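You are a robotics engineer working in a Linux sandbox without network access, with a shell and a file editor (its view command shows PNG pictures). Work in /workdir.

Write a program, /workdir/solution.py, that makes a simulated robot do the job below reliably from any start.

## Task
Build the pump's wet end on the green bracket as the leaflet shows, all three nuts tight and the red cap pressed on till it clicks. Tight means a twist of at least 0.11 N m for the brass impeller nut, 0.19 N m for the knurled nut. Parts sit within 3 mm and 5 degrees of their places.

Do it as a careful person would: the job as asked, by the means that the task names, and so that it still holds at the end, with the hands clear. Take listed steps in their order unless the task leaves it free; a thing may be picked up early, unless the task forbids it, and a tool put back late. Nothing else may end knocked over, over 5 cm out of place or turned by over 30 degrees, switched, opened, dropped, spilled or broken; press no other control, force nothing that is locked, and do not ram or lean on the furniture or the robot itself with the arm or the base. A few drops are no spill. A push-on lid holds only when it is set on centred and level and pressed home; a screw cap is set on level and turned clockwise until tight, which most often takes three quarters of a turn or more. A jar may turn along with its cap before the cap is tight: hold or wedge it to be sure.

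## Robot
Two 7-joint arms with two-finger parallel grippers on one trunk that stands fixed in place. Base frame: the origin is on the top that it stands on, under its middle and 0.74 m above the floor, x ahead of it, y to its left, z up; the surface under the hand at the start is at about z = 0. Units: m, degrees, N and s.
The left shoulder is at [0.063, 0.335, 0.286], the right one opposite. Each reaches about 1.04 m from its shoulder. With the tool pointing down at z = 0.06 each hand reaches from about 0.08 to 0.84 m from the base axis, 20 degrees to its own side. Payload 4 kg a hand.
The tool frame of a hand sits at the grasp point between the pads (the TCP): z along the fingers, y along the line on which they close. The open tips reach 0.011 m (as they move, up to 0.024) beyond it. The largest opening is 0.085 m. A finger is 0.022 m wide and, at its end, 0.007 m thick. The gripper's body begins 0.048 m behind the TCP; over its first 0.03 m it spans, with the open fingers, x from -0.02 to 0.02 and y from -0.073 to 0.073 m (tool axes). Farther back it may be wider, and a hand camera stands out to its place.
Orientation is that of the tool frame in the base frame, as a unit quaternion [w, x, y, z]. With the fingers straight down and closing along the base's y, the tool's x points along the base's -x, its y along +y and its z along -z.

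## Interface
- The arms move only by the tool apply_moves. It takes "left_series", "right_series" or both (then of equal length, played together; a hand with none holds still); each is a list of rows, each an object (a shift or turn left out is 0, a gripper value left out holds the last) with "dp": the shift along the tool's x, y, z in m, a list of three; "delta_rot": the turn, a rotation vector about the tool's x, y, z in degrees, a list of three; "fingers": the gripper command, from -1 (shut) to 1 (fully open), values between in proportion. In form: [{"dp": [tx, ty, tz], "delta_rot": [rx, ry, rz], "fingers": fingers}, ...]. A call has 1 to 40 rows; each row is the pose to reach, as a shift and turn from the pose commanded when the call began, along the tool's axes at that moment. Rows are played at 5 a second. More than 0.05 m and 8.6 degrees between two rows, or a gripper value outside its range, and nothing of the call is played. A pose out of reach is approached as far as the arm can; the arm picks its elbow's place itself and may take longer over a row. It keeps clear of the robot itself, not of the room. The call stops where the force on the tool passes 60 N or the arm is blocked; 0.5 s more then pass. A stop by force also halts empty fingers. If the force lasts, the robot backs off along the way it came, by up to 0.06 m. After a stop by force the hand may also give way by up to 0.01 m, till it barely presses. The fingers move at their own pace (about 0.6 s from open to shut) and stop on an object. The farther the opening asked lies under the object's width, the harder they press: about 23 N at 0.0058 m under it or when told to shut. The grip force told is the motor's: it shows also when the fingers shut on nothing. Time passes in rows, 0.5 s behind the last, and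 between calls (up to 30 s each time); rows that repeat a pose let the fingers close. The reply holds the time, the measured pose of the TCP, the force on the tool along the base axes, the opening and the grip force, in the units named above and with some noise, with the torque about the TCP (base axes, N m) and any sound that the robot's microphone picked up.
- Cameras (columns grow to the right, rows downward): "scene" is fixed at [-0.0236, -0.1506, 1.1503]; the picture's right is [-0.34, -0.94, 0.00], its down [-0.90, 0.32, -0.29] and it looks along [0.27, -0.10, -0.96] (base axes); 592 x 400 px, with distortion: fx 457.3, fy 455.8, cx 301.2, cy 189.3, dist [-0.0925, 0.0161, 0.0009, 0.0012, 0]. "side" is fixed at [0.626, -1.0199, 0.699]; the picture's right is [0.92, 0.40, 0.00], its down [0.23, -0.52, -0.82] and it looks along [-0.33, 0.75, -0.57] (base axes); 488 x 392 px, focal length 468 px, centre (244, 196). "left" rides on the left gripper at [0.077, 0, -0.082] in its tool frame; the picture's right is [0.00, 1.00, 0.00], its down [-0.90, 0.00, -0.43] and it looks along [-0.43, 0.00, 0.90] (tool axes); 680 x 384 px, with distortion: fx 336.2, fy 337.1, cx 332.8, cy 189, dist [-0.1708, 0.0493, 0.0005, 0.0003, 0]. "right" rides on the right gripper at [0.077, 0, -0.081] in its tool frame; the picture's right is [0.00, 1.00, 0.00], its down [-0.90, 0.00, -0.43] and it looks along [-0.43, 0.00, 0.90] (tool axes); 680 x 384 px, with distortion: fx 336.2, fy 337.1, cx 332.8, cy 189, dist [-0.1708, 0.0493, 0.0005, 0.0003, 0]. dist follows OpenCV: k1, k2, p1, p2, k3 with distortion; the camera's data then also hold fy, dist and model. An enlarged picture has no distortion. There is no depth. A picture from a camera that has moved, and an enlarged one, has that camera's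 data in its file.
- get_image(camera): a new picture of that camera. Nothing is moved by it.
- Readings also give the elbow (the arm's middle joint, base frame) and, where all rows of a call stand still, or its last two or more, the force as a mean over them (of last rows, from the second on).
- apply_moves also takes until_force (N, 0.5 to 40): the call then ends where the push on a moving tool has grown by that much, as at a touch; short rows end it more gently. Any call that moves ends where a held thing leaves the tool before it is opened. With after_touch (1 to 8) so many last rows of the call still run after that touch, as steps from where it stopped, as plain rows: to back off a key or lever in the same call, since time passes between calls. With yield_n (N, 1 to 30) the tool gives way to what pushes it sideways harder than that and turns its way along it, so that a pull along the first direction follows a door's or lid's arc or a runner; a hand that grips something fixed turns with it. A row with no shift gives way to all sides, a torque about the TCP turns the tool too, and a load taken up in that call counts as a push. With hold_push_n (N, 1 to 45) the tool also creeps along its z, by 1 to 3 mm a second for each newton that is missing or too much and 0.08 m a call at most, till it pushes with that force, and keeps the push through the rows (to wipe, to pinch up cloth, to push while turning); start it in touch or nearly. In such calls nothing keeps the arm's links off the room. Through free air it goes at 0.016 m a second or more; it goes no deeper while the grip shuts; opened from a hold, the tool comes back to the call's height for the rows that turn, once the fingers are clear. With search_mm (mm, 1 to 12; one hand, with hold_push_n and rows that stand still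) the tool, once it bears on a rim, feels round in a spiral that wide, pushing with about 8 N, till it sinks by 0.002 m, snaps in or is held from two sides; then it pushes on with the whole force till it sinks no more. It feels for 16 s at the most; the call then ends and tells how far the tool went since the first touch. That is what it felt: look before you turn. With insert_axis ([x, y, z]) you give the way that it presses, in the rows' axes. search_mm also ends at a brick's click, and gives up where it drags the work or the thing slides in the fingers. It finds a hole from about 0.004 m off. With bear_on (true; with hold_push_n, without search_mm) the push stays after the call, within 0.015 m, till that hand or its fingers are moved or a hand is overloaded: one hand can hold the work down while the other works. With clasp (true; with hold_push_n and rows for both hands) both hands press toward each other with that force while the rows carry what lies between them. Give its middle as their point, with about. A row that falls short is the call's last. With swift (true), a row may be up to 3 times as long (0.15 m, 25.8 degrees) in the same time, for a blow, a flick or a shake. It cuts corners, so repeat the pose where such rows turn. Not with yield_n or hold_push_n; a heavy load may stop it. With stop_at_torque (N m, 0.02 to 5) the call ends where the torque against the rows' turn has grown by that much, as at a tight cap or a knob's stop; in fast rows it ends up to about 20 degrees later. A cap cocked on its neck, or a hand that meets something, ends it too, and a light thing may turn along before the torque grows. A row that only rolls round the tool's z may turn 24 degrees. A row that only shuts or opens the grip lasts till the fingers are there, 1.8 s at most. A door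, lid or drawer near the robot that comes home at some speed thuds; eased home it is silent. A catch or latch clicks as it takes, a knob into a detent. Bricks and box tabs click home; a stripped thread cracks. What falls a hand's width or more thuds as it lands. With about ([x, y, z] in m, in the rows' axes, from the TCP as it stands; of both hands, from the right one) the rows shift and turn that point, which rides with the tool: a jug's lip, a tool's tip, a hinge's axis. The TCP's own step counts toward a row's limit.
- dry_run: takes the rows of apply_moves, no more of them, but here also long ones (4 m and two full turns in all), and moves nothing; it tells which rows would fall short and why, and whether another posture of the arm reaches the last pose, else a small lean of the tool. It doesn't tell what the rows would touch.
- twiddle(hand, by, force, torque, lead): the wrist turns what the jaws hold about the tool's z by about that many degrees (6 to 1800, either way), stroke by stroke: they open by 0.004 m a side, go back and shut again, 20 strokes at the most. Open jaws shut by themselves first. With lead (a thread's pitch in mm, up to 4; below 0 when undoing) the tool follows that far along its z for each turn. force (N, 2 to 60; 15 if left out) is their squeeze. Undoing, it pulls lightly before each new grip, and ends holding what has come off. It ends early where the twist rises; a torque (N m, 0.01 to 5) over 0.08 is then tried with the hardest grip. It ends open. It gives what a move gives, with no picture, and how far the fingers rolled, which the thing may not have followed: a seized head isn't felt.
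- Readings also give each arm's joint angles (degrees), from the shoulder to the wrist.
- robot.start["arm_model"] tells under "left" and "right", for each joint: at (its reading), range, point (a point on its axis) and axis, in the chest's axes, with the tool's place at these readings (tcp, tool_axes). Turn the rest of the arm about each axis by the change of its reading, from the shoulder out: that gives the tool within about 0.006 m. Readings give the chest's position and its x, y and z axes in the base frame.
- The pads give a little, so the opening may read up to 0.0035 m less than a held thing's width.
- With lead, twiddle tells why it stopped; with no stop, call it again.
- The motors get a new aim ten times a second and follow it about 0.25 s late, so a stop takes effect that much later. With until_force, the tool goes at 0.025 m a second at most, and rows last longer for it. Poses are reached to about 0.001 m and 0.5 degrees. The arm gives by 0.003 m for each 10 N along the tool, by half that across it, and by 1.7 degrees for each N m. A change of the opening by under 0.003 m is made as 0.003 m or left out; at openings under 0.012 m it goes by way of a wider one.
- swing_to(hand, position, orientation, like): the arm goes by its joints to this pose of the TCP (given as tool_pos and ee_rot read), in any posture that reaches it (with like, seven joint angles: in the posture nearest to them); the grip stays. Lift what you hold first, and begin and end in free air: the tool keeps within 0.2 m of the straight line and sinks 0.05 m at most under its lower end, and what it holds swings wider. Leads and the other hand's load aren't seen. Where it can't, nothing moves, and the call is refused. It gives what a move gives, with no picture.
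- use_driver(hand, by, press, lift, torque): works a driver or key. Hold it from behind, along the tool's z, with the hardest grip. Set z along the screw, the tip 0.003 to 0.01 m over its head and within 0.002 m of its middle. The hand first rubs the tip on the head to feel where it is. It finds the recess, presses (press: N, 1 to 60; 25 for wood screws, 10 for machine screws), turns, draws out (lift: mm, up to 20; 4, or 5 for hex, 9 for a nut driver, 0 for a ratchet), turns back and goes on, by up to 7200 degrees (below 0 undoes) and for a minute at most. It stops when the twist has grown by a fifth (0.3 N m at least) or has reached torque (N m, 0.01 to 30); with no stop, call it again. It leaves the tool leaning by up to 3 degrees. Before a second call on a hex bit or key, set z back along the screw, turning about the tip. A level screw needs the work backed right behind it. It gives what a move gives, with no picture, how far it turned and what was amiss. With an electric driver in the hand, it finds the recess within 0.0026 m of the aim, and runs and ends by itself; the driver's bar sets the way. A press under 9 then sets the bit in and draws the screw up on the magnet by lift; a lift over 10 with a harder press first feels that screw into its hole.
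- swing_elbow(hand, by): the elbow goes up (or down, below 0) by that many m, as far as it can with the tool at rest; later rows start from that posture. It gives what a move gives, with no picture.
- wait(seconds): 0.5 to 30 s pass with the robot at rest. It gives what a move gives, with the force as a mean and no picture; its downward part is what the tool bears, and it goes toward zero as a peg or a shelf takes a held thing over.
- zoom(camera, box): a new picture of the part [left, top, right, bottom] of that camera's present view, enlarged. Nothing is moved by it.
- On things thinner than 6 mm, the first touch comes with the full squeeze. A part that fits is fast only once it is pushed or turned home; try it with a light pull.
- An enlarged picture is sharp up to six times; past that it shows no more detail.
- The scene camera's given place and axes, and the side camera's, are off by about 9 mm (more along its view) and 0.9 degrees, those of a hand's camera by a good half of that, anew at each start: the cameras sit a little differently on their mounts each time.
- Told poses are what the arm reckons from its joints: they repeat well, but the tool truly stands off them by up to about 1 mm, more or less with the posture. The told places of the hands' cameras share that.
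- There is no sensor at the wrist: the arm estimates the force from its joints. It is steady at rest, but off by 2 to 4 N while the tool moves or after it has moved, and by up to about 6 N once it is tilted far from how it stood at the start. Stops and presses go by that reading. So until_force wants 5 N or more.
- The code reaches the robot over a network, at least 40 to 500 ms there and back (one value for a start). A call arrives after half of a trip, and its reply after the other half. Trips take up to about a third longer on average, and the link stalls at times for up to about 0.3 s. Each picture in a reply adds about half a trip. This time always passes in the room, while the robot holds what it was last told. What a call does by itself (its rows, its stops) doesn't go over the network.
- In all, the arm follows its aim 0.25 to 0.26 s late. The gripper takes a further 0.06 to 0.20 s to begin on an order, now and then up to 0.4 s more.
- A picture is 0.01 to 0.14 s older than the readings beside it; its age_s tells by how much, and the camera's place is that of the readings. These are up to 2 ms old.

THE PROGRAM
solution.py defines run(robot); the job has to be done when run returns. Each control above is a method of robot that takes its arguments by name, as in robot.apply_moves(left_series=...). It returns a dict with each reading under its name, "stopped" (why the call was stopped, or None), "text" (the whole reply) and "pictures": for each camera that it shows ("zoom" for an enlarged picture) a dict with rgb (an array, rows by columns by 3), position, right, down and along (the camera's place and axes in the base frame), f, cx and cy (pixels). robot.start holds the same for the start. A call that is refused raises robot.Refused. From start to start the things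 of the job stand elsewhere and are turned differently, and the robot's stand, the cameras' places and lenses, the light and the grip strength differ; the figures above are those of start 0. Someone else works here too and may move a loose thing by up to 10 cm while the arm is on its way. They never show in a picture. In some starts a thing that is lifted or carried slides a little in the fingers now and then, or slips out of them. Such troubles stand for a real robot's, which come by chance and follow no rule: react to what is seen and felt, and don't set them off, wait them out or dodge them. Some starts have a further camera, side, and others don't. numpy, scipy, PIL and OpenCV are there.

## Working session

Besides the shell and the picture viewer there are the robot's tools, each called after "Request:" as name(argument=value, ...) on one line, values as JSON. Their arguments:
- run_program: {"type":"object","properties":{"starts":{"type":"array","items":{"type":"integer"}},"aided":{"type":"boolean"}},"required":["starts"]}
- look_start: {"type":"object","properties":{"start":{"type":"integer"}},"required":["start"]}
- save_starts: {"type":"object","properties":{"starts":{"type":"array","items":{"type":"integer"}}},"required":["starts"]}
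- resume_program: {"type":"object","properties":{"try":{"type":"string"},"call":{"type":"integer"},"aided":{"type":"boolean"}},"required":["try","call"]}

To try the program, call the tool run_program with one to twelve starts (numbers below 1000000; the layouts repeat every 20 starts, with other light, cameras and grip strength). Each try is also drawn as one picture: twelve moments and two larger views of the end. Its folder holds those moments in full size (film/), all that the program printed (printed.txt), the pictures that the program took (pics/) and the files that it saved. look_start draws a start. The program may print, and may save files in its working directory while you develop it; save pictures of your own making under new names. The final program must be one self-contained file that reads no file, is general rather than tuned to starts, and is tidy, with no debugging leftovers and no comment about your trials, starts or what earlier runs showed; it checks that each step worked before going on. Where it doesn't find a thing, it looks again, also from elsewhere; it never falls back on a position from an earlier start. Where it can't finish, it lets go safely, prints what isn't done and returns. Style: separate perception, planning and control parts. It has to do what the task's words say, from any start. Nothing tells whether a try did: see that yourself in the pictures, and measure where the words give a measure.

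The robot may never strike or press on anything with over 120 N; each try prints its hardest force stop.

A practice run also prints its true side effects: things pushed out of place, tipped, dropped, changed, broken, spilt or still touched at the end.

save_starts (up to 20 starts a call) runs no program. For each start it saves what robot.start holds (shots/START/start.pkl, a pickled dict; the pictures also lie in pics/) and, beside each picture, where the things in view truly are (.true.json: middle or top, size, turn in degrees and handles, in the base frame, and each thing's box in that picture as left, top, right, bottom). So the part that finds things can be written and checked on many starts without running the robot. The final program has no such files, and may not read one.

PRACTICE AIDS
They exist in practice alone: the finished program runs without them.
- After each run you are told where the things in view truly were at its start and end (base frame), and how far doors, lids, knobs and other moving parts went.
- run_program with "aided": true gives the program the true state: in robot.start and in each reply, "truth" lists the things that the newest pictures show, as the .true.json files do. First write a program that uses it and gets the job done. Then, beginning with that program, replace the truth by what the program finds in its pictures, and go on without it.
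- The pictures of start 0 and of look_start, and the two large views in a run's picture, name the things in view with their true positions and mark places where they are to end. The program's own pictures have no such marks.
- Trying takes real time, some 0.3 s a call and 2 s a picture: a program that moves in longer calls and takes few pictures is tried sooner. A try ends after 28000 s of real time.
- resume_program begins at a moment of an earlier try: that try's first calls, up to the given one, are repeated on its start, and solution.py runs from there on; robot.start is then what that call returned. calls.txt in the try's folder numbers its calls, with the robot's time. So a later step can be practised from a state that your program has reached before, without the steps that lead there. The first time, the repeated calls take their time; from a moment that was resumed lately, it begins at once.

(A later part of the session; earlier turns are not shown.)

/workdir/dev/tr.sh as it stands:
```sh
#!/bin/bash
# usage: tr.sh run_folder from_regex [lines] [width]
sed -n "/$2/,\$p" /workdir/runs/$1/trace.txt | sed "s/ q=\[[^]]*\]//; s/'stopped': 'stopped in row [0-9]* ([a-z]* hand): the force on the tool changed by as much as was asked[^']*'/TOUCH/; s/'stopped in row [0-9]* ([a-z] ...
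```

```bash
cd /workdir; dev/tr.sh 026_start50 '=== step 8' 45 210; echo; dev/tr.sh 026_start51 '=== step 1' 42 210
```

```text
=== step 8 brass nut call 461 real 485
  #463 r  p=[738.3, -75.8, 82.4] yaw=-176.5 Fz=0.2] w=27.2 
  recognise [('brass', 0.73)] [739.0, -75.0] -> brass nut [741.6, -78.4, -0.0] yaw=2.9 tilt=0.0 s=0.53  | true-est [-0.6, -0.6, -0.2] tilt 0
  scan 1 0.2 s; missing {}
  #466 r  p=[741.2, -79.6, 48.2] yaw=-177.1 Fz=0.2] w=27.2 
  #467 r  p=[741.7, -78.6, 48.3] yaw=-177.1 Fz=0.1] w=27.2 
  recognise [('brass', 0.53)] [742.0, -78.0] -> None  | true-est [-0.6, -0.6, -0.2] tilt 0
Trouble with the brass nut: it is no longer as it was.
  #469 r  p=[741.7, -78.3, 199.8] yaw=-177.1 Fz=-0.3] w=27.2 
  #471 r  p=[639.5, -175.0, 299.7] yaw=159.6 Fz=-0.4] w=85.1 
  recognise [('brass', 0.7), ('brass', 0.48)] [741.0, -79.0] -> brass nut [741.0, -78.6, -0.0] yaw=1.9 tilt=0.0 s=0.76  | true-est [-0.0, -0.4, -0.2] tilt 0
  recognise [('brass', 0.39)] [811.0, 76.0] -> None  | true-est [-69.6, -155.0, -0.3] tilt 0
  recognise [('brass', 0.38), ('brass', 0.38)] [725.0, 148.0] -> None  | true-est [16.5, -227.1, -0.3] tilt 0
  recognise [('brass', 0.27)] [778.0, 153.0] -> None  | true-est [-36.6, -231.6, -0.3] tilt 0
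  recognise [('brass', 0.26)] [783.0, 82.0] -> None  | true-est [-41.6, -160.6, -0.3] tilt 0
  scan 4 7.5 s; missing {}
  #482 r  p=[740.6, -79.2, 82.4] yaw=-178.5 Fz=-0.4] w=28.2 
  recognise [('brass', 0.76)] [741.0, -79.0] -> brass nut [741.5, -78.6, -0.0] yaw=3.0 tilt=0.0 s=0.48  | true-est [-0.5, -0.4, -0.2] tilt 0
  scan 1 0.2 s; missing {}
  #485 r  p=[741.1, -78.5, 48.1] yaw=-177.4 Fz=-0.1] w=28.2 
  recognise [('brass', 0.48)] [742.0, -79.0] -> None  | true-est [-0.5, -0.4, -0.2] tilt 0
Trouble with the brass nut: it is no longer as it was.
  #487 r  p=[740.9, -78.8, 199.7] yaw=-177.4 Fz=-0.6] w=28.2 
  #489 r  p=[639.2, -174.7, 299.6] yaw=159.7 Fz=-0.3] w=85.1 
  recognise [('brass', 0.7), ('brass', 0.48)] [741.0, -79.0] -> brass nut [741.2, -78.7, -0.0] yaw=2.0 tilt=0.0 s=0.77  | true-est [-0.2, -0.3, -0.2] tilt 0
  recognise [('brass', 0.39)] [811.0, 76.0] -> None  | true-est [-69.7, -155.0, -0.3] tilt 0
  recognise [('brass', 0.38), ('brass', 0.37)] [725.0, 147.0] -> None  | true-est [16.4, -226.4, -0.3] tilt 0
  recognise [('brass', 0.27)] [778.0, 152.0] -> None  | true-est [-36.8, -231.3, -0.3] tilt 0
  recognise [('brass', 0.26)] [782.0, 82.0] -> None  | true-est [-41.0, -160.6, -0.3] tilt 0
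  scan 4 7.1 s; missing {}
  #500 r  p=[741.3, -78.7, 82.7] yaw=-178.4 Fz=-0.1] w=28.2 
  recognise [('brass', 0.77)] [741.0, -79.0] -> brass nut [741.7, -78.3, -0.1] yaw=3.0 tilt=0.0 s=0.50  | true-est [-0.7, -0.7, -0.2] tilt 0
  scan 1 0.2 s; missing {}
  #503 r  p=[740.9, -78.4, 47.6] yaw=-177.3 Fz=-1.1] w=27.5 
  recognise [('brass', 0.5)] [742.0, -78.0] -> None  | true-est [-0.7, -0.7, -0.2] tilt 0
Trouble with the brass nut: it is no longer as it was.
  #505 r  p=[741.5, -78.6, 199.0] yaw=-177.3 Fz=-0.8] w=28.2 
  #507 r  p=[639.3, -174.7, 299.3] yaw=159.8 Fz=-0.7] w=85.1 
  recognise [('brass', 0.69), ('brass', 0.47)] [741.0, -79.0] -> brass nut [740.9, -78.6, -0.0] yaw=1.4 tilt=0.0 s=0.77  | true-est [0.1, -0.4, -0.2] tilt 0
  recognise [('brass', 0.39)] [811.0, 76.0] -> None  | true-est [-69.5, -155.4, -0.3] tilt 0
  recognise [('brass', 0.38), ('brass', 0.37)] [724.0, 148.0] -> None  | true-est [16.6, -226.8, -0.3] tilt 0
  recognise [('brass', 0.26)] [783.0, 81.0] -> None  | true-est [-41.5, -160.3, -0.3] tilt 0
  scan 4 5.7 s; missing {}
  #517 r  p=[740.7, -78.4, 82.8] yaw=-178.8 Fz=-0.1] w=27.5 
  recognise [('brass', 0.77)] [741.0, -79.0] -> brass nut [741.5, -78.5, 0.0] yaw=3.0 tilt=0.0 s=0.49  | true-est [-0.5, -0.5, -0.3] tilt 0

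=== step 1 spring seal call 200 real 238
  #201 r  p=[224.7, 11.4, 420.8] yaw=-54.6 Fz=-1.1] w=34.8 
  #202 swing r  p=[8.0, -625.4, 500.1] yaw=80.1 Fz=0.0] w=34.8 
  #203 swing l  p=[235.6, -7.1, 420.0] yaw=117.7 Fz=-1.1] w=85.3 
  #205 l  p=[175.6, 229.1, 82.9] yaw=149.8 Fz=0.3] w=36.9 
  recognise [('sprin', 0.69)] [172.0, 231.0] -> spring seal [169.9, 232.5, -1.0] yaw=0.0 tilt=0.0 s=0.74  | true-est [2.1, -0.5, 0.8] tilt 0
  scan 1 0.1 s; missing {}
  #208 l  p=[173.8, 230.2, 47.9] yaw=150.1 Fz=0.8] w=36.9 
  recognise [('sprin', 0.74)] [170.0, 232.0] -> spring seal [169.4, 232.5, -1.1] yaw=0.0 tilt=0.0 s=0.70  | true-est [2.6, -0.5, 0.9] tilt 0
  #210 l {uf8} p=[173.6, 230.4, 27.0] yaw=150.1 Fz=1.7] w=36.9 
  #211 l  p=[173.7, 230.2, 27.1] yaw=150.1 Fz=1.8] w=36.9 
  recognise [('sprin', 0.7)] [169.0, 232.0] -> spring seal [169.5, 232.5, -1.0] yaw=0.0 tilt=0.0 s=0.72  | true-est [2.5, -0.5, 0.7] tilt 0
  #213 l  p=[173.7, 230.2, 27.0] yaw=150.1 Fz=1.9] w=23.9 
  #214 l  p=[173.8, 230.1, 82.7] yaw=150.3 Fz=-0.3] w=23.9 
  #216 l  p=[199.8, -214.9, 47.7] yaw=149.2 Fz=1.3] w=23.9 
  #217 l {uf6} p=[199.7, -215.2, 27.0] yaw=149.2 Fz=4.4] w=23.9 
  #218 l  p=[199.7, -215.1, 25.8] yaw=149.2 Fz=1.7] w=32.8 
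  #219 l  p=[199.8, -215.0, 81.0] yaw=149.2 Fz=0.7] w=32.8 
  #221 l  p=[197.5, -212.3, 82.6] yaw=-166.0 Fz=0.8] w=35.6 
  recognise [('sprin', 1.0)] [196.0, -213.0] -> spring seal [196.6, -214.3, -0.5] yaw=-1.0 tilt=0.0 s=0.73  | true-est [1.4, 0.3, 0.2] tilt 0
  scan 1 0.2 s; missing {}
  #224 l  p=[198.2, -213.6, 48.0] yaw=-166.0 Fz=0.6] w=35.6 
  recognise [('sprin', 0.73)] [197.0, -214.0] -> spring seal [196.3, -214.5, -0.8] yaw=-1.0 tilt=0.0 s=0.79  | true-est [1.7, 0.5, 0.5] tilt 0
  #226 l {uf8} p=[198.4, -214.1, 27.2] yaw=-166.0 Fz=1.2] w=35.6 
  #227 l  p=[198.3, -214.1, 27.2] yaw=-166.1 Fz=1.3] w=35.6 
  recognise [('sprin', 0.79)] [196.0, -214.0] -> spring seal [195.9, -214.5, -0.6] yaw=-1.0 tilt=0.0 s=0.78  | true-est [2.1, 0.5, 0.3] tilt 0
  #229 l  p=[198.3, -214.1, 27.1] yaw=-166.0 Fz=1.4] w=23.1 
  #230 l  p=[198.4, -213.9, 82.4] yaw=-166.1 Fz=0.5] w=23.1 
  #232 l  p=[198.1, -212.3, 47.8] yaw=179.1 Fz=0.7] w=23.1 
  #233 l {uf6} p=[198.3, -212.5, 27.1] yaw=178.9 Fz=3.4] w=23.1 
  #234 l  p=[198.4, -212.3, 25.9] yaw=179.1 Fz=1.2] w=32.5 
  #235 l  p=[198.0, -212.5, 80.6] yaw=179.1 Fz=0.2] w=32.5 
  #237 l  p=[198.1, -211.5, 82.8] yaw=-165.9 Fz=-0.8] w=36.4 
  recognise [('sprin', 1.0)] [196.0, -212.0] -> spring seal [196.6, -212.9, -0.5] yaw=-16.0 tilt=0.0 s=0.72  | true-est [1.4, -0.1, 0.3] tilt 0
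  scan 1 0.2 s; missing {}
  #240 l  p=[198.1, -212.3, 47.8] yaw=-166.2 Fz=-0.7] w=36.4 
  recognise [('sprin', 0.72)] [197.0, -213.0] -> spring seal [196.2, -212.9, -0.6] yaw=-16.0 tilt=0.0 s=0.78  | true-est [1.8, -0.1, 0.4] tilt 0
  #242 l {uf8} p=[198.1, -212.2, 27.3] yaw=-166.1 Fz=1.5] w=36.4 
  #243 l  p=[198.1, -212.2, 27.3] yaw=-166.1 Fz=1.4] w=36.4 
  recognise [('sprin', 0.78)] [196.0, -213.0] -> spring seal [196.2, -213.3, -0.8] yaw=-16.0 tilt=0.0 s=0.78  | true-est [1.8, 0.3, 0.5] tilt 0
  #245 l  p=[198.2, -212.3, 27.4] yaw=-166.1 Fz=1.8] w=23.9 
  #246 l  p=[198.1, -212.1, 83.3] yaw=-166.2 Fz=-1.3] w=23.9 
```

```bash
cd /workdir && dev/tr.sh 026_start53 '=== step 1' 120 200 | grep -v "  #" | head -40; echo; dev/tr.sh 026_start52 '=== step 2' 60 220
```

```text
=== step 1 spring seal call 107 real 137
  recognise [('sprin', 0.81)] [403.0, 152.0] -> spring seal [402.8, 152.7, -0.7] yaw=0.0 tilt=0.0 s=0.65  | true-est [0.2, -0.7, 0.5] tilt 0
  scan 1 0.4 s; missing {}
  recognise [('sprin', 0.65)] [403.0, 153.0] -> None  | true-est [-68.8, 29.3, 0.5] tilt 0
Trouble with the spring seal: it is no longer as it was.
  recognise [('sprin', 0.99), ('sprin', 0.99)] [333.0, 182.0] -> spring seal [333.3, 182.3, -0.3] yaw=0.0 tilt=0.0 s=0.92  | true-est [0.7, -0.3, 0.1] tilt 0
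  recognise [('sprin', 0.3)] [143.0, -77.0] -> None  | true-est [191.4, 258.7, -0.3] tilt 0
  recognise [('sprin', 0.26)] [-79.0, 21.0] -> None  | true-est [413.2, 161.2, -0.3] tilt 0
  recognise [('sprin', 0.24)] [-14.0, -63.0] -> None  | true-est [348.2, 244.7, -0.3] tilt 0
  recognise [('sprin', 0.17)] [575.0, 228.0] -> None  | true-est [-240.5, -45.6, -0.3] tilt 0
  scan 4 12.1 s; missing {}
  recognise [('sprin', 0.92)] [333.0, 182.0] -> spring seal [333.1, 182.5, -0.8] yaw=0.0 tilt=0.0 s=0.67  | true-est [0.9, -0.5, 0.6] tilt 0
  scan 1 0.3 s; missing {}
  recognise [('sprin', 0.67)] [333.0, 183.0] -> spring seal [333.3, 182.8, -0.7] yaw=0.0 tilt=0.0 s=0.80  | true-est [0.7, -0.8, 0.4] tilt 0
  recognise [('sprin', 0.8)] [333.0, 183.0] -> spring seal [332.9, 182.6, -0.8] yaw=0.0 tilt=0.0 s=0.75  | true-est [1.1, -0.6, 0.6] tilt 0
Trouble with the spring seal: it left the fingers.
  seated spring seal [319.6, -200.0, 39.6] yaw=-90.0 tilt=0.1 s=0.20 off [-0.1, -0.2, -3.3]  | true-est [124.4, 242.0, -39.9] tilt 180
  recognise [('sprin', 0.76), ('knurl', 0.71)] [443.0, 42.0] -> spring seal180 [443.9, 42.1, -0.1] yaw=0.0 tilt=0.0 s=0.59  | true-est [0.1, -0.1, -0.2] tilt 180
  recognise [('sprin', 0.47)] [154.0, -331.0] -> knurled nut [151.9, -342.6, -0.1] yaw=5.1 tilt=0.0 s=0.32  | true-est [-19.9, 124.6, 0.6] tilt 0
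  recognise [('sprin', 0.33), ('sprin', 0.33)] [186.0, -443.0] -> knurled nut [183.7, -439.7, -0.1] yaw=-0.1 tilt=0.0 s=0.30  | true-est [38.3, 202.7, 0.6] tilt 0
  recognise [('sprin', 0.26)] [187.0, -414.0] -> None  | true-est [257.0, 456.3, -0.3] tilt 180
  recognise [('sprin', 0.18)] [576.0, 217.0] -> None  | true-est [-131.6, -175.4, -0.3] tilt 180
  scan 4 10.4 s; missing {}
  recognise [('sprin', 0.59)] [444.0, 42.0] -> spring seal [443.7, 41.7, -0.1] yaw=0.0 tilt=0.0 s=0.60  | true-est [0.3, 0.3, -0.2] tilt 180
Trouble with the spring seal: it is no longer as it was.
  recognise [('sprin', 0.6)] [444.0, 42.0] -> spring seal180 [443.7, 41.9, -0.1] yaw=0.0 tilt=0.0 s=0.56  | true-est [0.3, 0.1, -0.2] tilt 180
Trouble with the spring seal: it is no longer as it was.
  recognise [('sprin', 0.56)] [444.0, 42.0] -> spring seal [443.4, 41.3, 0.2] yaw=0.0 tilt=0.0 s=0.59  | true-est [0.6, 0.7, -0.4] tilt 180
Trouble with the spring seal: it is no longer as it was.
  recognise [('sprin', 0.59)] [443.0, 41.0] -> spring seal180 [443.7, 42.0, -0.1] yaw=0.0 tilt=0.0 s=0.56  | true-est [0.3, -0.0, -0.2] tilt 180
Trouble with the spring seal: it is no longer as it was.
  recognise [('sprin', 0.56)] [444.0, 42.0] -> spring seal [444.0, 42.3, -0.3] yaw=0.0 tilt=0.0 s=0.57  | true-est [0.0, -0.3, 0.0] tilt 180
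Trouble with the spring seal: it is no longer as it was.
  recognise [('sprin', 0.57)] [444.0, 42.0] -> spring seal180 [443.8, 42.0, -0.3] yaw=0.0 tilt=0.0 s=0.56  | true-est [0.2, -0.0, 0.0] tilt 180
Trouble with the spring seal: it is no longer as it was.
  recognise [('sprin', 0.56)] [444.0, 42.0] -> spring seal [443.5, 41.9, 0.0] yaw=0.0 tilt=0.0 s=0.58  | true-est [0.5, 0.1, -0.3] tilt 180
Trouble with the spring seal: it is no longer as it was.
  recognise [('sprin', 0.58)] [444.0, 42.0] -> spring seal180 [444.0, 42.0, -0.3] yaw=0.0 tilt=0.0 s=0.55  | true-est [-0.0, 0.0, 0.1] tilt 180
Trouble with the spring seal: it is no longer as it was.
  recognise [('sprin', 0.55)] [444.0, 42.0] -> spring seal [443.5, 41.9, 0.0] yaw=0.0 tilt=0.0 s=0.59  | true-est [0.5, 0.1, -0.3] tilt 180

=== step 2 seal chamber call 169 real 191
  #171 r  p=[410.1, 191.9, 81.6] yaw=-164.8 Fz=-2.2] w=72.9 
  recognise [('seal ', 0.75)] [427.0, 196.0] -> seal chamber [426.2, 196.2, -0.5] yaw=0.0 tilt=0.0 s=0.81  | true-est [0.8, 0.8, 1.0] tilt 0
  scan 1 0.5 s; missing {}
  #174 r  p=[409.4, 191.7, 52.0] yaw=-164.9 Fz=-1.8] w=72.9 
  #175 r  p=[411.2, 192.2, 54.9] yaw=-164.8 Fz=-0.2] w=72.9 
  recognise [('seal ', 0.81)] [426.0, 196.0] -> seal chamber [426.5, 196.3, -0.1] yaw=0.0 tilt=0.0 s=0.81  | true-est [0.5, 0.7, 0.6] tilt 0
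  #177 r {uf8} p=[410.9, 191.8, 28.8] yaw=-164.9 Fz=0.5] w=72.9 
  #178 r  p=[410.9, 191.9, 29.0] yaw=-164.8 Fz=0.4] w=72.9 
  recognise [('seal ', 0.81)] [427.0, 196.0] -> seal chamber [426.3, 196.6, -0.2] yaw=0.0 tilt=0.0 s=0.86  | true-est [0.7, 0.4, 0.7] tilt 0
  #180 r  p=[410.6, 191.9, 29.1] yaw=-164.8 Fz=-0.1] w=58.8 
  #181 r  p=[411.3, 192.0, 84.4] yaw=-164.9 Fz=-2.1] w=58.8 
  #182 r  p=[405.6, 183.8, 218.2] yaw=-165.2 Fz=0.0] w=0.0 {'stopped': 'stopped in row 5 (right hand): the held thing left the tool; the commanded pose is now the measured one', 'heard': 'thud', }
Trouble with the seal chamber: the seal chamber left the fingers.
  #183 r  p=[405.7, 183.9, 217.9] yaw=-165.1 Fz=0.2] w=30.0 
  #184 r  p=[405.2, 183.6, 238.4] yaw=-165.1 Fz=-0.3] w=30.0 
  #185 r  p=[269.7, 49.6, 180.6] yaw=-179.7 Fz=0.0] w=71.7 
  seated seal chamber [269.8, 49.5, 31.0] yaw=-89.8 tilt=0.5 s=0.13 off [-0.0, 0.0, -2.9]  | true-est [132.3, 54.5, -30.5] tilt 180
  #188 r  p=[319.8, 120.1, 300.3] yaw=-154.9 Fz=0.1] w=85.2 
  recognise [('seal ', 0.95), ('seal ', 0.83)] [402.0, 103.0] -> seal chamber [401.7, 103.2, 0.1] yaw=0.0 tilt=0.0 s=0.83  | true-est [0.3, 0.8, 0.4] tilt 180
  recognise [('seal ', 0.22)] [97.0, 283.0] -> None  | true-est [305.5, -178.9, 0.5] tilt 180
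  scan 4 5.3 s; missing {}
  #196 r  p=[418.3, 103.2, 83.7] yaw=-0.1 Fz=-0.3] w=72.3 
  recognise [('seal ', 0.83)] [402.0, 103.0] -> seal chamber [402.3, 103.3, 0.5] yaw=0.0 tilt=0.0 s=0.58  | true-est [-0.3, 0.7, -0.0] tilt 180
  scan 1 0.3 s; missing {}
  #199 r  p=[418.6, 103.6, 55.0] yaw=-0.1 Fz=-1.0] w=72.3 
  recognise [('seal ', 0.58)] [402.0, 103.0] -> seal chamber [402.6, 103.3, 1.9] yaw=0.0 tilt=0.0 s=0.46  | true-est [-0.6, 0.7, -1.4] tilt 180
  #201 r {uf8} p=[419.0, 103.7, 30.7] yaw=-0.1 Fz=-0.7] w=72.3 
  #202 r  p=[419.0, 103.8, 31.0] yaw=-0.1 Fz=-0.7] w=72.3 
  recognise [('seal ', 0.46)] [403.0, 103.0] -> seal chamber [402.6, 103.2, 1.9] yaw=0.0 tilt=0.0 s=0.46  | true-est [-0.6, 0.8, -1.4] tilt 180
  #204 r  p=[419.1, 103.8, 30.9] yaw=-0.1 Fz=-0.1] w=58.8 
  #205 r  p=[418.8, 102.8, 85.6] yaw=-0.1 Fz=-2.5] w=58.8 
  #206 r  p=[270.9, 58.0, 220.6] yaw=-158.9 Fz=-1.8] w=58.8 
  #207 r  p=[253.2, 49.4, 180.4] yaw=-179.9 Fz=-0.6] w=58.8 
  held seal chamber [5.5, -0.2, 33.0] yaw=-0.1 tilt=20.5 s=0.48 was [5.6, 0.0, 32.9] -0.1  | true-est [1.5, -0.1, -2.0] tilt 180
  refit [-0.4, 0.34, 0.1] -0.02 0.89
  #210 r  p=[252.2, 49.3, 169.2] yaw=-179.8 Fz=-0.5] w=58.8 
  #211 r  p=[253.1, 50.0, 169.3] yaw=-179.8 Fz=-0.4] w=58.8 
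  #212 r  p=[252.9, 48.6, 169.0] yaw=-179.9 Fz=-1.3] w=58.8 
  #213 r  p=[253.1, 49.1, 168.7] yaw=-179.9 Fz=-1.6] w=58.8 
  #214 r  p=[252.3, 50.1, 168.7] yaw=-179.8 Fz=-0.8] w=58.8 
  #215 r  p=[252.7, 49.4, 169.1] yaw=-179.8 Fz=-1.0] w=58.8 
  #216 r {uf10} p=[252.6, 48.8, 69.1] yaw=-179.8 Fz=-0.7] w=58.8 
  #217 r  p=[252.6, 49.0, 69.3] yaw=-179.8 Fz=-0.7] w=58.8 
  #218 r  p=[253.5, 49.8, 69.2] yaw=-179.8 Fz=-0.3] w=58.8 
  #219 r  p=[252.7, 48.9, 69.1] yaw=-179.8 Fz=-1.9] w=58.8 
  #220 r  p=[252.8, 49.3, 68.9] yaw=-179.8 Fz=-1.6] w=58.8 
  #221 r {uf8} p=[252.9, 49.7, 68.0] yaw=-179.8 Fz=-1.7] w=58.8 {TOUCH, 'stopped in row 3 (right hand)': "the force on the tool changed by as much as was asked; the commanded pose now lies on the row's line, as far a"}
  #222 r  p=[252.8, 49.6, 67.9] yaw=-179.9 Fz=-1.6] w=58.8 
  #223 r  p=[252.0, 49.5, 70.7] yaw=-179.8 Fz=-1.6] w=58.8 
  #224 r {uf8} p=[252.3, 50.3, 67.4] yaw=-180.0 Fz=-0.4] w=58.8 {TOUCH, 'stopped in row 3 (right hand)': "the force on the tool changed by as much as was asked; the commanded pose now lies on the row's line, as far a"}
  #225 r  p=[252.3, 50.2, 67.4] yaw=-180.0 Fz=-0.5] w=58.8 
  #226 r {'hold_push_n': 9, 'search_mm': 2, 'insert_axis': [-0.35092660279168997, 0.002975900587143939, 0.9363982397830417]} p=[255.2, 51.0, 61.3] yaw=178.3 Fz=4.8] w=58.8 {'the right tool went since the first touch': [0
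  nested [ 2.47  1.55 -1.68]
  #227 r  p=[255.2, 51.0, 61.1] yaw=178.4 Fz=0.4] w=68.4 
  #228 r  p=[254.2, 47.9, 177.4] yaw=178.9 Fz=0.7] w=68.4 
  seated seal chamber [269.7, 49.4, 27.7] yaw=-89.8 tilt=0.3 s=0.39 off [-0.1, -0.0, -6.2]  | true-est [2.4, 1.5, 9.8] tilt 180
=== step 3 impeller call 229 real 271
  #231 r  p=[199.9, 217.6, 89.3] yaw=163.7 Fz=-0.9] w=30.3 
  recognise [('impel', 0.84)] [202.0, 223.0] -> None  | true-est [36.4, 60.3, 0.3] tilt 0
```

```bash
cd /workdir; wc -l src/*; cat src/a_geometry.py src/b_catalogue.py
```

```text
   206 src/a_geometry.py
   250 src/b_catalogue.py
   198 src/c_vision.py
   261 src/d_finding.py
   370 src/e_planning.py
   212 src/f_hands.py
   238 src/g_crew.py
   354 src/h_job.py
  2089 total
"""Builds the pump's wet end on the green bracket, in the order that the leaflet gives.

The file has five parts: geometry, the catalogue of parts, perception, planning and control.
Lengths are in metres and angles in degrees, unless a name or a comment says otherwise.
"""
from contextlib import suppress
from dataclasses import dataclass, replace
from functools import lru_cache, partial
from itertools import combinations, islice, product

import cv2
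import numpy as np
from scipy.optimize import least_squares
from scipy.spatial.distance import cdist
from scipy.spatial.transform import Rotation

MM = 0.001
UP = np.array([0.0, 0.0, 1.0])
SIDES = ("left", "right")


# ======================================================================================
# Geometry
# ======================================================================================

def wrap(angle, period=360.0):
    """The equivalent angle that is nearest to zero."""
    return (angle + period / 2) % period - period / 2


def heading(vector):
    return float(np.degrees(np.arctan2(vector[1], vector[0])))


def direction(angle):
    return np.array([np.cos(np.radians(angle)), np.sin(np.radians(angle)), 0.0])


def turn(rotvec):
    """The matrix of a rotation vector in degrees."""
    return cv2.Rodrigues(np.radians(np.asarray(rotvec, float)))[0]


def rotvec_of(matrix):
    return Rotation.from_matrix(matrix).as_rotvec(degrees=True)


def nearest_rotation(matrix):
    u, _, vt = np.linalg.svd(np.asarray(matrix, float))
    return u @ vt


def length(vector):
    return float(np.linalg.norm(vector))


class Pose:
    """A frame: its origin p and its axes, the columns of R."""

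    def __init__(self, p=(0.0, 0.0, 0.0), R=np.eye(3)):
        self.p, self.R = np.array(p, float), np.array(R, float)

    @staticmethod
    def upright(p, yaw=0.0):
        return Pose(p, turn(UP * yaw))

    @staticmethod
    def tool(p, yaw, lean=0.0):
        """A tool that points down, its camera behind it as seen along yaw, leaning about its closing line."""
        return Pose(p, turn(UP * yaw) @ turn([0, 180 + lean, 0]))

    def __matmul__(self, other):
        return Pose(self.p + self.R @ other.p, self.R @ other.R)

    def inverse(self):
        return Pose(-self.R.T @ self.p, self.R.T)

    def out(self, points):
        """Points of this frame, given in its parent."""
        return np.asarray(points, float) @ self.R.T + self.p

    def into(self, points):
        """Points of the parent, given in this frame."""
        return (np.asarray(points, float) - self.p) @ self.R

    def shifted(self, by):
        return Pose(self.p + by, self.R)

    def at_height(self, z):
        return Pose([self.p[0], self.p[1], z], self.R)

    def nudged(self, step):
        """Moved by three shifts (mm) and three turns (degrees) along its own axes."""
        return self @ Pose(np.asarray(step[:3]) * MM, turn(step[3:6]))

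    @property
    def yaw(self):
        return heading(self.R[:, 1]) - 90.0

    @property
    def tilt(self):
        return float(np.degrees(np.arccos(np.clip(self.R[2, 2], -1, 1))))


def box_points(low, high, spacing=np.inf):
    """A grid of points that fills a box; only its corners if no spacing is given."""
    axes = [np.linspace(a, b, max(2, int(np.ceil(abs(b - a) / spacing)) + 1)) for a, b in zip(low, high)]
    return np.stack(np.meshgrid(*axes), -1).reshape(-1, 3)


def ring_points(radius, height, count=24):
    return np.array([direction(360 * i / count) * radius + UP * height for i in range(count)])


class Shape:
    """The edges that a thing shows to a camera and the upright tubes that make its body (given in mm)."""

    def __init__(self):
        self.points, self.tangents = np.zeros((0, 3)), np.zeros((0, 3))
        self.flanks, self.tubes = [], []

    def _add(self, points, tangents):
        self.points = np.vstack([self.points, points * MM])
        self.tangents = np.vstack([self.tangents, tangents])
        return self

    def arc(self, r, z, start, end, at=(0, 0)):
        count = int(np.clip(r * 4, 24, 72) * (end - start) / 360)
        a = np.radians(start + (np.arange(count) + 0.5) * (end - start) / count)
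        return self._add(np.c_[at[0] + r * np.cos(a), at[1] + r * np.sin(a), np.full(count, z)],
                         np.c_[-np.sin(a), np.cos(a), np.zeros(count)])

    def circle(self, r, z, at=(0, 0)):
        return self.arc(r, z, 0, 360, at)

    def line(self, a, b, count):
        a, b = np.array(a, float), np.array(b, float)
        share = (np.arange(count)[:, None] + 1) / (count + 1)
        return self._add(a + share * (b - a), np.tile((b - a) / length(b - a), (count, 1)))

    def hexagon(self, across_flats, z, count=6):
        """A regular hexagon with a corner on the x axis."""
        corners = [direction(60 * i) * across_flats / np.sqrt(3) + UP * z for i in range(7)]
        for a, b in zip(corners, corners[1:]):
            self.line(a, b, count)
        return self

    def flank(self, r, z0, z1, count, at=(0, 0)):
        """The two outlines of an upright cylinder."""
        self.flanks.append((np.array(at) * MM, r * MM, np.linspace(z0, z1, count) * MM))
        return self

    def drum(self, r, z0, z1):
        return self.circle(r, z0).circle(r, z1).flank(r, z0 + 1, z1 - 1, int(z1 - z0))

    def tube(self, inner, outer, z0, z1, at=(0, 0)):
        self.tubes.append(np.array([*at, inner, outer, z0, z1]) * MM)
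        return self

    def among(self, others):
        """The same edges, hidden also by other shapes, each given with its upright pose in this one's frame."""
        shape = Shape()
        shape.points, shape.tangents, shape.flanks = self.points, self.tangents, self.flanks
        shape.tubes = self.tubes + [np.r_[pose.out([*tube[:2], 0])[:2], tube[2:4], tube[4:] + pose.p[2]]
                                    for other, pose in others for tube in other.tubes]
        return shape

    def hides(self, points, eye, margin=0.3 * MM):
        """Whether the body stands between each point and the eye."""
        ray = eye - points
        rise = np.where(np.abs(ray[:, 2]) < 1e-9, 1e-9, ray[:, 2])
        flat = ray[:, :2]
        hidden = np.zeros(len(points), bool)
        for x, y, inner, outer, z0, z1 in self.tubes:
            span = np.clip([(z0 + margin - points[:, 2]) / rise, (z1 - margin - points[:, 2]) / rise], 0, 1)
            first, last = span.min(0), span.max(0)
            start = points[:, :2] - [x, y]
            closest = np.clip(-(start * flat).sum(1) / ((flat ** 2).sum(1) + 1e-12), first, last)
            near, at_first, at_last = (np.linalg.norm(start + flat * t[:, None], axis=1) for t in (closest, first, last))
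            in_wall = np.maximum(at_first, at_last) > inner + margin if inner else True
            hidden |= (last > first) & (near < outer - margin) & in_wall
        return hidden

    def edges_seen_from(self, eye):
        points, tangents = [self.points], [self.tangents]
        for at, r, heights in self.flanks:
            toward = eye[:2] - at
            spread = np.degrees(np.arccos(min(1.0, r / max(length(toward), 1e-9))))
            for angle in (heading(toward) - spread, heading(toward) + spread):
                points.append(np.r_[at, 0] + direction(angle) * r + heights[:, None] * UP)
                tangents.append(np.tile(UP, (len(heights), 1)))
        points, tangents = np.vstack(points), np.vstack(tangents)
        seen = ~self.hides(points, eye)
        return points[seen], tangents[seen]


class TippedShape:
    """A shape that lies in an attitude of its own within an upright frame; an upright tube round it stands for its body."""

    def __init__(self, shape, attitude, radius, height):
        self.shape, self.attitude, self.points = shape, attitude, attitude.out(shape.points)
        self.tubes = [np.array([0, 0, 0, radius, 0, height])]

    def edges_seen_from(self, eye):
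        points, tangents = self.shape.edges_seen_from(self.attitude.into(eye))
        return self.attitude.out(points), tangents @ self.attitude.R.T
# ======================================================================================
# Catalogue: the parts, the bracket and the gripper
# ======================================================================================

@dataclass(frozen=True, eq=False)
class Kind:
    """A kind of part. Its frame stands under its middle, at its foot."""
    name: str
    shape: Shape
    rings: tuple         # (radius, height) of the circles that give it away from afar
    face: tuple          # (radius, height) of a ring on its top that shows its colour
    colour: str
    radius: float
    height: float
    grip_width: float
    grip_level: float    # how far above its foot the finger tips end
    period: float = 0.0  # the turn after which it fits again; 0 if it is round
    mark: Shape = None   # edges that tell it from what looks like it
    mark_worth: float = 0.25  # how much it adds to the score if the mark shows
    dark_foot: bool = False  # whether it stands on a ring of black rubber
    faint: bool = False  # whether it may hardly stand out from the bench
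    flats: bool = False  # whether it is taken across the flats of a hexagon
    lean: float = 0.0    # how far a hand has to lean to bring it down past the tip of the shaft
    attitude: Pose = Pose()  # the pose of the part itself in this frame
    waist: float = 0.0   # the point of the part's own axis under which this frame stands

    @property
    def part(self):
        """The kind that it is when it stands upright."""
        return self

    @property
    def lies(self):
        """Whether it lies on its side."""
        return 45 < self.attitude.tilt < 170

    @property
    def pillars(self):
        """Its body as upright cylinders: x, y, radius and top."""
        return [(x, y, outer, top) for x, y, _, outer, _, top in self.shape.tubes]

    @property
    def hull(self):
        """Points all round its body."""
        return np.vstack([ring_points(outer, z, 12) + [x, y, 0] for x, y, _, outer, *ends in self.shape.tubes for z in ends])


@dataclass(frozen=True, eq=False)
class TippedKind(Kind):
    """A part that has fallen over. Unless it is upside down, its top points along the frame's x."""
    part: Kind = None


def tipped(kind, tilts, waist, width, edges, mark=None, spin=0.0):
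    """The part at rest at each of the tilts, showing these edges. It is taken at a waist of this width (both in mm)."""
    for tilt in tilts:
        R = turn([0, tilt, 0]) @ turn(UP * spin)
        hull = (kind.hull - UP * waist * MM) @ R.T
        raised, radius, height = -hull[:, 2].min(), np.linalg.norm(hull[:, :2], axis=1).max(), np.ptp(hull[:, 2])
        attitude = Pose(UP * raised - R[:, 2] * waist * MM, R)
        shape, its_mark = (part and TippedShape(part.among([(kind.shape, Pose())]), attitude, radius, height) for part in (edges, mark))
        lies = tilt < 180
        yield TippedKind(kind.name, shape, (), (), kind.colour, radius, height, width * MM, max(1.5 * MM, raised - 9 * MM),
                         period=360 * lies, mark=its_mark, mark_worth=0.06 if lies else 0.35,
                         faint=lies and kind in (CHAMBER, *NUTS), attitude=attitude, waist=waist * MM, part=kind)


def metres(*values):
    return tuple(np.array(values) * MM)


STUD_TOP = 130 * MM
SHAFT_TOP = 136 * MM
INLET_TOP = 156 * MM


def cover_shape():
    shape = Shape().circle(12.7, 54).circle(17, 53.4).circle(30, 13.5).tube(12.7, 17, 0, 54).tube(12.7, 30, 0, 13.5)
    for sign in (1, -1):
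        ear = (52 * sign, 0)
        shape.circle(3.7, 16, ear).arc(11, 15.5, 90 - 90 * sign - 115, 90 - 90 * sign + 115, ear)
        shape.tube(3.7, 11, 6, 15.5, ear).tube(0, 9, 6, 14.5, (37 * sign, 0))
        for y in (9, -9):
            shape.line((30 * sign, y, 14.5), (45 * sign, y, 14.5), 6)
    return shape.flank(17, 20, 50, 6)


def brass_nut_shape():
    shape = Shape().hexagon(16, 12).hexagon(16, 0).circle(7.4, 14).tube(0, 8, 0, 12).tube(0, 7.4, 12, 14)
    for i in range(6):
        corner = direction(60 * i) * 16 / np.sqrt(3)
        shape.line(corner, corner + UP * 12, 4)
    return shape


def brass_nut_flank():
    """The nut as it lies on a flat: the edges of its upper half, and its dome."""
    shape = Shape().circle(4, 0).tube(0, 8.6, 0, 12).arc(7, 14.3, 60, 240)
    corners = [direction(angle) * 16 / np.sqrt(3) for angle in (60, 120, 180, 240)]
    for a, b in zip(corners, corners[1:]):
        shape.line(a, b, 7).line(a + UP * 12, b + UP * 12, 7)
    for corner in corners:
        shape.line(corner, corner + UP * 12, 9)
    for side in (direction(60), direction(240)):
        shape.line(side * 7.6 + UP * 12, side * 7 + UP * 14.3, 3).line(side * 7 + UP * 14.3, side * 3.5 + UP * 16.5, 5)
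    return shape.line(direction(60) * 3.5 + UP * 16.5, direction(240) * 3.5 + UP * 16.5, 5)


def knurled_nut_shape():
    """The flat lands of its 24 teeth, on the top face, under the chamfer and at the lower end."""
    shape = Shape().tube(0, 11.6, 5, 17).tube(0, 12.3, 5, 16).tube(0, 7.8, 0, 5)
    for r, z in ((11.6, 17), (12.45, 16), (12.45, 5)):
        for tooth in range(0, 360, 15):
            shape.line(direction(tooth - 3.75) * r + UP * z, direction(tooth + 3.75) * r + UP * z, 2)
    return shape


def knurled_nut_flank():
    """The nut from its side, where the grooves between its teeth show best."""
    shape = Shape().drum(12.3, 5.5, 16.5).drum(7.9, 0, 5).circle(3.3, 0)
    for tooth in range(0, 360, 12):
        shape.line(direction(tooth) * 12.3 + UP * 5, direction(tooth) * 12.3 + UP * 17, 7)
    return shape


def bracket_shape():
    """The bracket on its plate. Its x axis runs through the studs, and the brass outlet points along its -y."""
    shape = Shape().circle(39.3, 33.8).circle(46.3, 12.4).circle(23, 36).circle(3, 136).circle(4, 134.3)
    shape.tube(0, 39.3, 12, 33.8).tube(0, 46.3, 9, 12.4).tube(0, 5.5, 34, 124).tube(0, 4, 124, 134.3)
    corners = [(89.3, 59.3, 9.4), (-89.3, 59.3, 9.4), (-89.3, -59.3, 9.4), (89.3, -59.3, 9.4)]
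    for a, b in zip(corners, corners[1:] + corners[:1]):
        shape.line(a, b, 30)
    for stud in ((52, 0), (-52, 0)):
        shape.flank(3, 45, 126, 16, stud).circle(1.9, 130, stud).tube(0, 3, 30, 129, stud).tube(0, 12, 20, 32, stud)
    return shape.flank(4, 126, 134, 5).tube(0, 13, 10, 34, (0, -48))


BRACKET = Kind("bracket", bracket_shape(), metres((39.3, 33.8), (24, 35)), metres(32, 34), "green", 108 * MM, SHAFT_TOP,
               0, 0, 360)
CERAMIC = Kind("ceramic seal ring",
               Shape().circle(6.5, 8.9).circle(13, 8.7).circle(13, 5).circle(13.1, 0).tube(6.4, 13, 0, 8.9),
               metres((6.5, 8.9), (13, 8.7)), metres(9.8, 9), "plain", 13 * MM, 9 * MM, 26 * MM, 1.5 * MM,
               mark=Shape().circle(6.5, 8.9), dark_foot=True)
SPRING = Kind("spring seal",
              Shape().circle(6.3, 16.5).circle(12, 16.4).circle(11.9, 0).tube(6.3, 11.9, 0, 16.5),
              metres((6.3, 16.5), (12, 16.4)), metres(9.3, 16.5), "plain", 12 * MM, 16.5 * MM, 24 * MM, 2 * MM,
              mark=Shape().circle(6.3, 16.5), dark_foot=True)
CHAMBER = Kind("seal chamber",
               Shape().circle(22.6, 26.8).circle(30, 23.7).circle(30, 0).circle(26, 24).flank(30, 3, 21, 5)
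               .tube(22.6, 30, 0, 23.7).tube(22.6, 25, 23, 26.8),
               metres((22.6, 26.8), (30, 23.7)), metres(28, 24), "plain", 30 * MM, 27 * MM, 60 * MM, 7 * MM, lean=20)
IMPELLER = Kind("impeller",
                Shape().circle(9.5, 21.7).circle(21.9, 2).hexagon(10.6, 22).tube(5.3, 9.5, 0, 22).tube(5.3, 21.9, 0, 2),
                metres((9.5, 21.7), (21.9, 2)), metres(7.8, 22), "plain", 22 * MM, 22 * MM, 18 * MM, 11.5 * MM, 60,
                mark=Shape().circle(9.5, 21.7).flank(9.5, 12, 20, 8), flats=True)
DIFFUSER = Kind("diffuser ring",
                Shape().circle(22.6, 24.7).circle(30, 21.9).circle(30, 0).circle(26, 22).circle(11.7, 15.9)
                .flank(30, 3, 19, 5).tube(22.6, 30, 0, 21.9).tube(22.6, 25, 21, 24.7),
                metres((30, 21.9), (11.7, 15.9)), metres(28, 22), "plain", 30 * MM, 25 * MM, 60 * MM, 14 * MM,
                mark=Shape().circle(11.7, 15.9).tube(22.6, 25, 0, 24.7))
BRASS_NUT = Kind("brass nut", brass_nut_shape(),
                 metres((7.4, 14), (8.6, 10)), metres(4.5, 15.5), "brass", 9.2 * MM, 16.5 * MM, 16 * MM, 2 * MM, 60,
                 flats=True)
COVER = Kind("inlet cover", cover_shape(),
             metres((12.7, 54), (30, 13.5)), metres(15, 54), "green", 63 * MM, 54 * MM, 34 * MM, 30 * MM, 180)
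KNURLED_NUT = Kind("knurled nut", knurled_nut_shape(),
                   metres((11.8, 16.5), (12.2, 5)), metres(7, 17), "plain", 12.5 * MM, 17 * MM, 24.8 * MM, 4.5 * MM, 15,
                   faint=True)
CAP = Kind("red cap",
           Shape().circle(20.2, 14.3).circle(20.3, 0).flank(20.3, 2, 12, 4).tube(0, 20.2, 0, 14.3),
           metres((20.2, 14.3),), metres(12, 15), "red", 20.5 * MM, 15 * MM, 40.5 * MM, 3 * MM)

PARTS = (CERAMIC, SPRING, CHAMBER, IMPELLER, DIFFUSER, BRASS_NUT, COVER, KNURLED_NUT, CAP)
NUTS = (BRASS_NUT, KNURLED_NUT)
CASINGS = (CHAMBER, DIFFUSER, COVER)  # these are not guided by the shaft, but drop over a low spigot
TIPPED = (*tipped(CERAMIC, (92, 180), 4.5, 26, Shape().drum(13, 0, 8.7).circle(13, 5).circle(6.5, 8.9).circle(6.6, 0)),
          *tipped(SPRING, (90, 180), 8, 24, Shape().drum(11.9, 0, 16.4).circle(11.9, 4).circle(6.3, 16.5).circle(6.3, 0)),
          *tipped(CHAMBER, (90,), 12, 60, Shape().drum(30, 0, 23.7).circle(25, 26.8).circle(25.5, 0)),
          *tipped(DIFFUSER, (90,), 11, 60, Shape().drum(30, 0, 21.9).circle(25, 24.7).circle(25.5, 0)),
          *tipped(IMPELLER, (90, 133, 180), 2, 44, Shape().circle(21.9, 0).circle(5.7, 0).circle(9.5, 21.7).flank(9.5, 10, 21, 10)),
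          *tipped(BRASS_NUT, (90,), 6, 18, brass_nut_flank(), spin=30),
          *tipped(COVER, (108,), 40, 34, cover_shape().circle(30, 0).circle(25.5, 0), spin=90),
          *tipped(KNURLED_NUT, (90,), 10.5, 24.8, knurled_nut_flank(), Shape().drum(7.9, 0, 5)),
          *tipped(KNURLED_NUT, (180,), 10.5, 24.8, Shape().circle(12, 5).circle(7.8, 0).circle(3.3, 0), Shape().circle(7.8, 0).circle(3.3, 0)),
          *tipped(CAP, (90, 180), 7.5, 40.5, Shape().drum(20.3, 0, 14.5).circle(17.4, 0), Shape().circle(17.4, 0)))


@dataclass(frozen=True, eq=False)
class Step:
    """A step of the leaflet: a part, and its seat in the bracket's frame."""
    kind: Kind
    seat: Pose
    entry: float = SHAFT_TOP  # the height of the tip that the part goes over
    pitch: float = 0.0        # of a nut's thread, in mm
    torque: float = 0.0       # the twist from which a nut counts as tight, in N m


def seat_at(x, z, yaw=0.0):
    return Pose.upright([x * MM, 0, z * MM], yaw)


STEPS = (Step(CERAMIC, seat_at(0, 34)),
         Step(SPRING, seat_at(0, 43)),
         Step(CHAMBER, seat_at(0, 34)),
         Step(IMPELLER, seat_at(0, 59.5, 30)),
         Step(DIFFUSER, seat_at(0, 58)),
         Step(IMPELLER, seat_at(0, 81.5, 30)),
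         Step(DIFFUSER, seat_at(0, 80)),
         Step(IMPELLER, seat_at(0, 103.5, 30)),
         Step(BRASS_NUT, seat_at(0, 125), pitch=1.25, torque=0.11),
         Step(COVER, seat_at(0, 102)),
         Step(KNURLED_NUT, seat_at(52, 118), STUD_TOP, pitch=1.0, torque=0.19),
         Step(KNURLED_NUT, seat_at(-52, 118), STUD_TOP, pitch=1.0, torque=0.19),
         Step(CAP, seat_at(0, 144), INLET_TOP))
COVER_NUTS = [step for step in STEPS if step.kind is KNURLED_NUT]

# The leaflet's frame stands under its middle, with x along its foot and y toward its back.
LEAFLET_SIZE = np.array([0.42, 0.193, 0.265])
LEAFLET_FOOT = np.array([0, -LEAFLET_SIZE[1] / 2, 0])
LEAFLET_RISE = np.array([0, 0.153, LEAFLET_SIZE[2]])  # from its foot to its top edge
# The wall with its sign rises right behind the leaflet, and cartons may line the wall on both sides, from this corner on.
CARTON_CORNER = np.array([0.37, -0.09, 0.125])
PLATE_SIZE = np.array([0.18, 0.12, 0.012])

FINGER_WIDTH = 22 * MM
WIDEST = 85 * MM
PALM_BEHIND_TCP = 48 * MM
HAND_BOXES = (((-0.02, -0.073, -0.078), (0.02, 0.073, -PALM_BEHIND_TCP)),  # the gripper's knuckles
              ((-0.038, -0.045, -0.15), (0.038, 0.045, -0.078)),           # its body
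              ((0.038, -0.03, -0.125), (0.115, 0.03, -0.065)),             # the camera
              ((0.038, -0.055, -0.2), (0.1, 0.055, -0.125)),               # the housing over it
              ((-0.04, -0.04, -0.35), (0.04, 0.04, -0.15)))                # the wrist


def tip_reach(opening):
    """How far the finger tips stand beyond the TCP; they swing back as they open."""
    return float(np.interp(opening, metres(0, 12, 26, 42, 60, 72, 85), metres(24.2, 24.2, 23.7, 22.2, 18.9, 15.7, 11.2)))


def finger_boxes(opening):
    """The pads and their links, as boxes (low corner, high corner) in the tool frame."""
    tip, half, boxes = tip_reach(opening), opening / 2, []
    for x, y0, y1, z0, z1 in ((FINGER_WIDTH / 2, half, half + 8 * MM, tip - 38 * MM, tip),
                              (8 * MM, half + 8 * MM, half + 14 * MM, tip - 38 * MM, tip - 6 * MM),
                              (14 * MM, half, half + 22 * MM, tip - 52 * MM, tip - 32 * MM),
                              (19 * MM, half, max(half + 30 * MM, 62 * MM), -PALM_BEHIND_TCP, tip - 44 * MM)):
        boxes += [((-x, sign * y0, z0), (x, sign * y1, z1)) for sign in (1, -1)]
    return boxes
```

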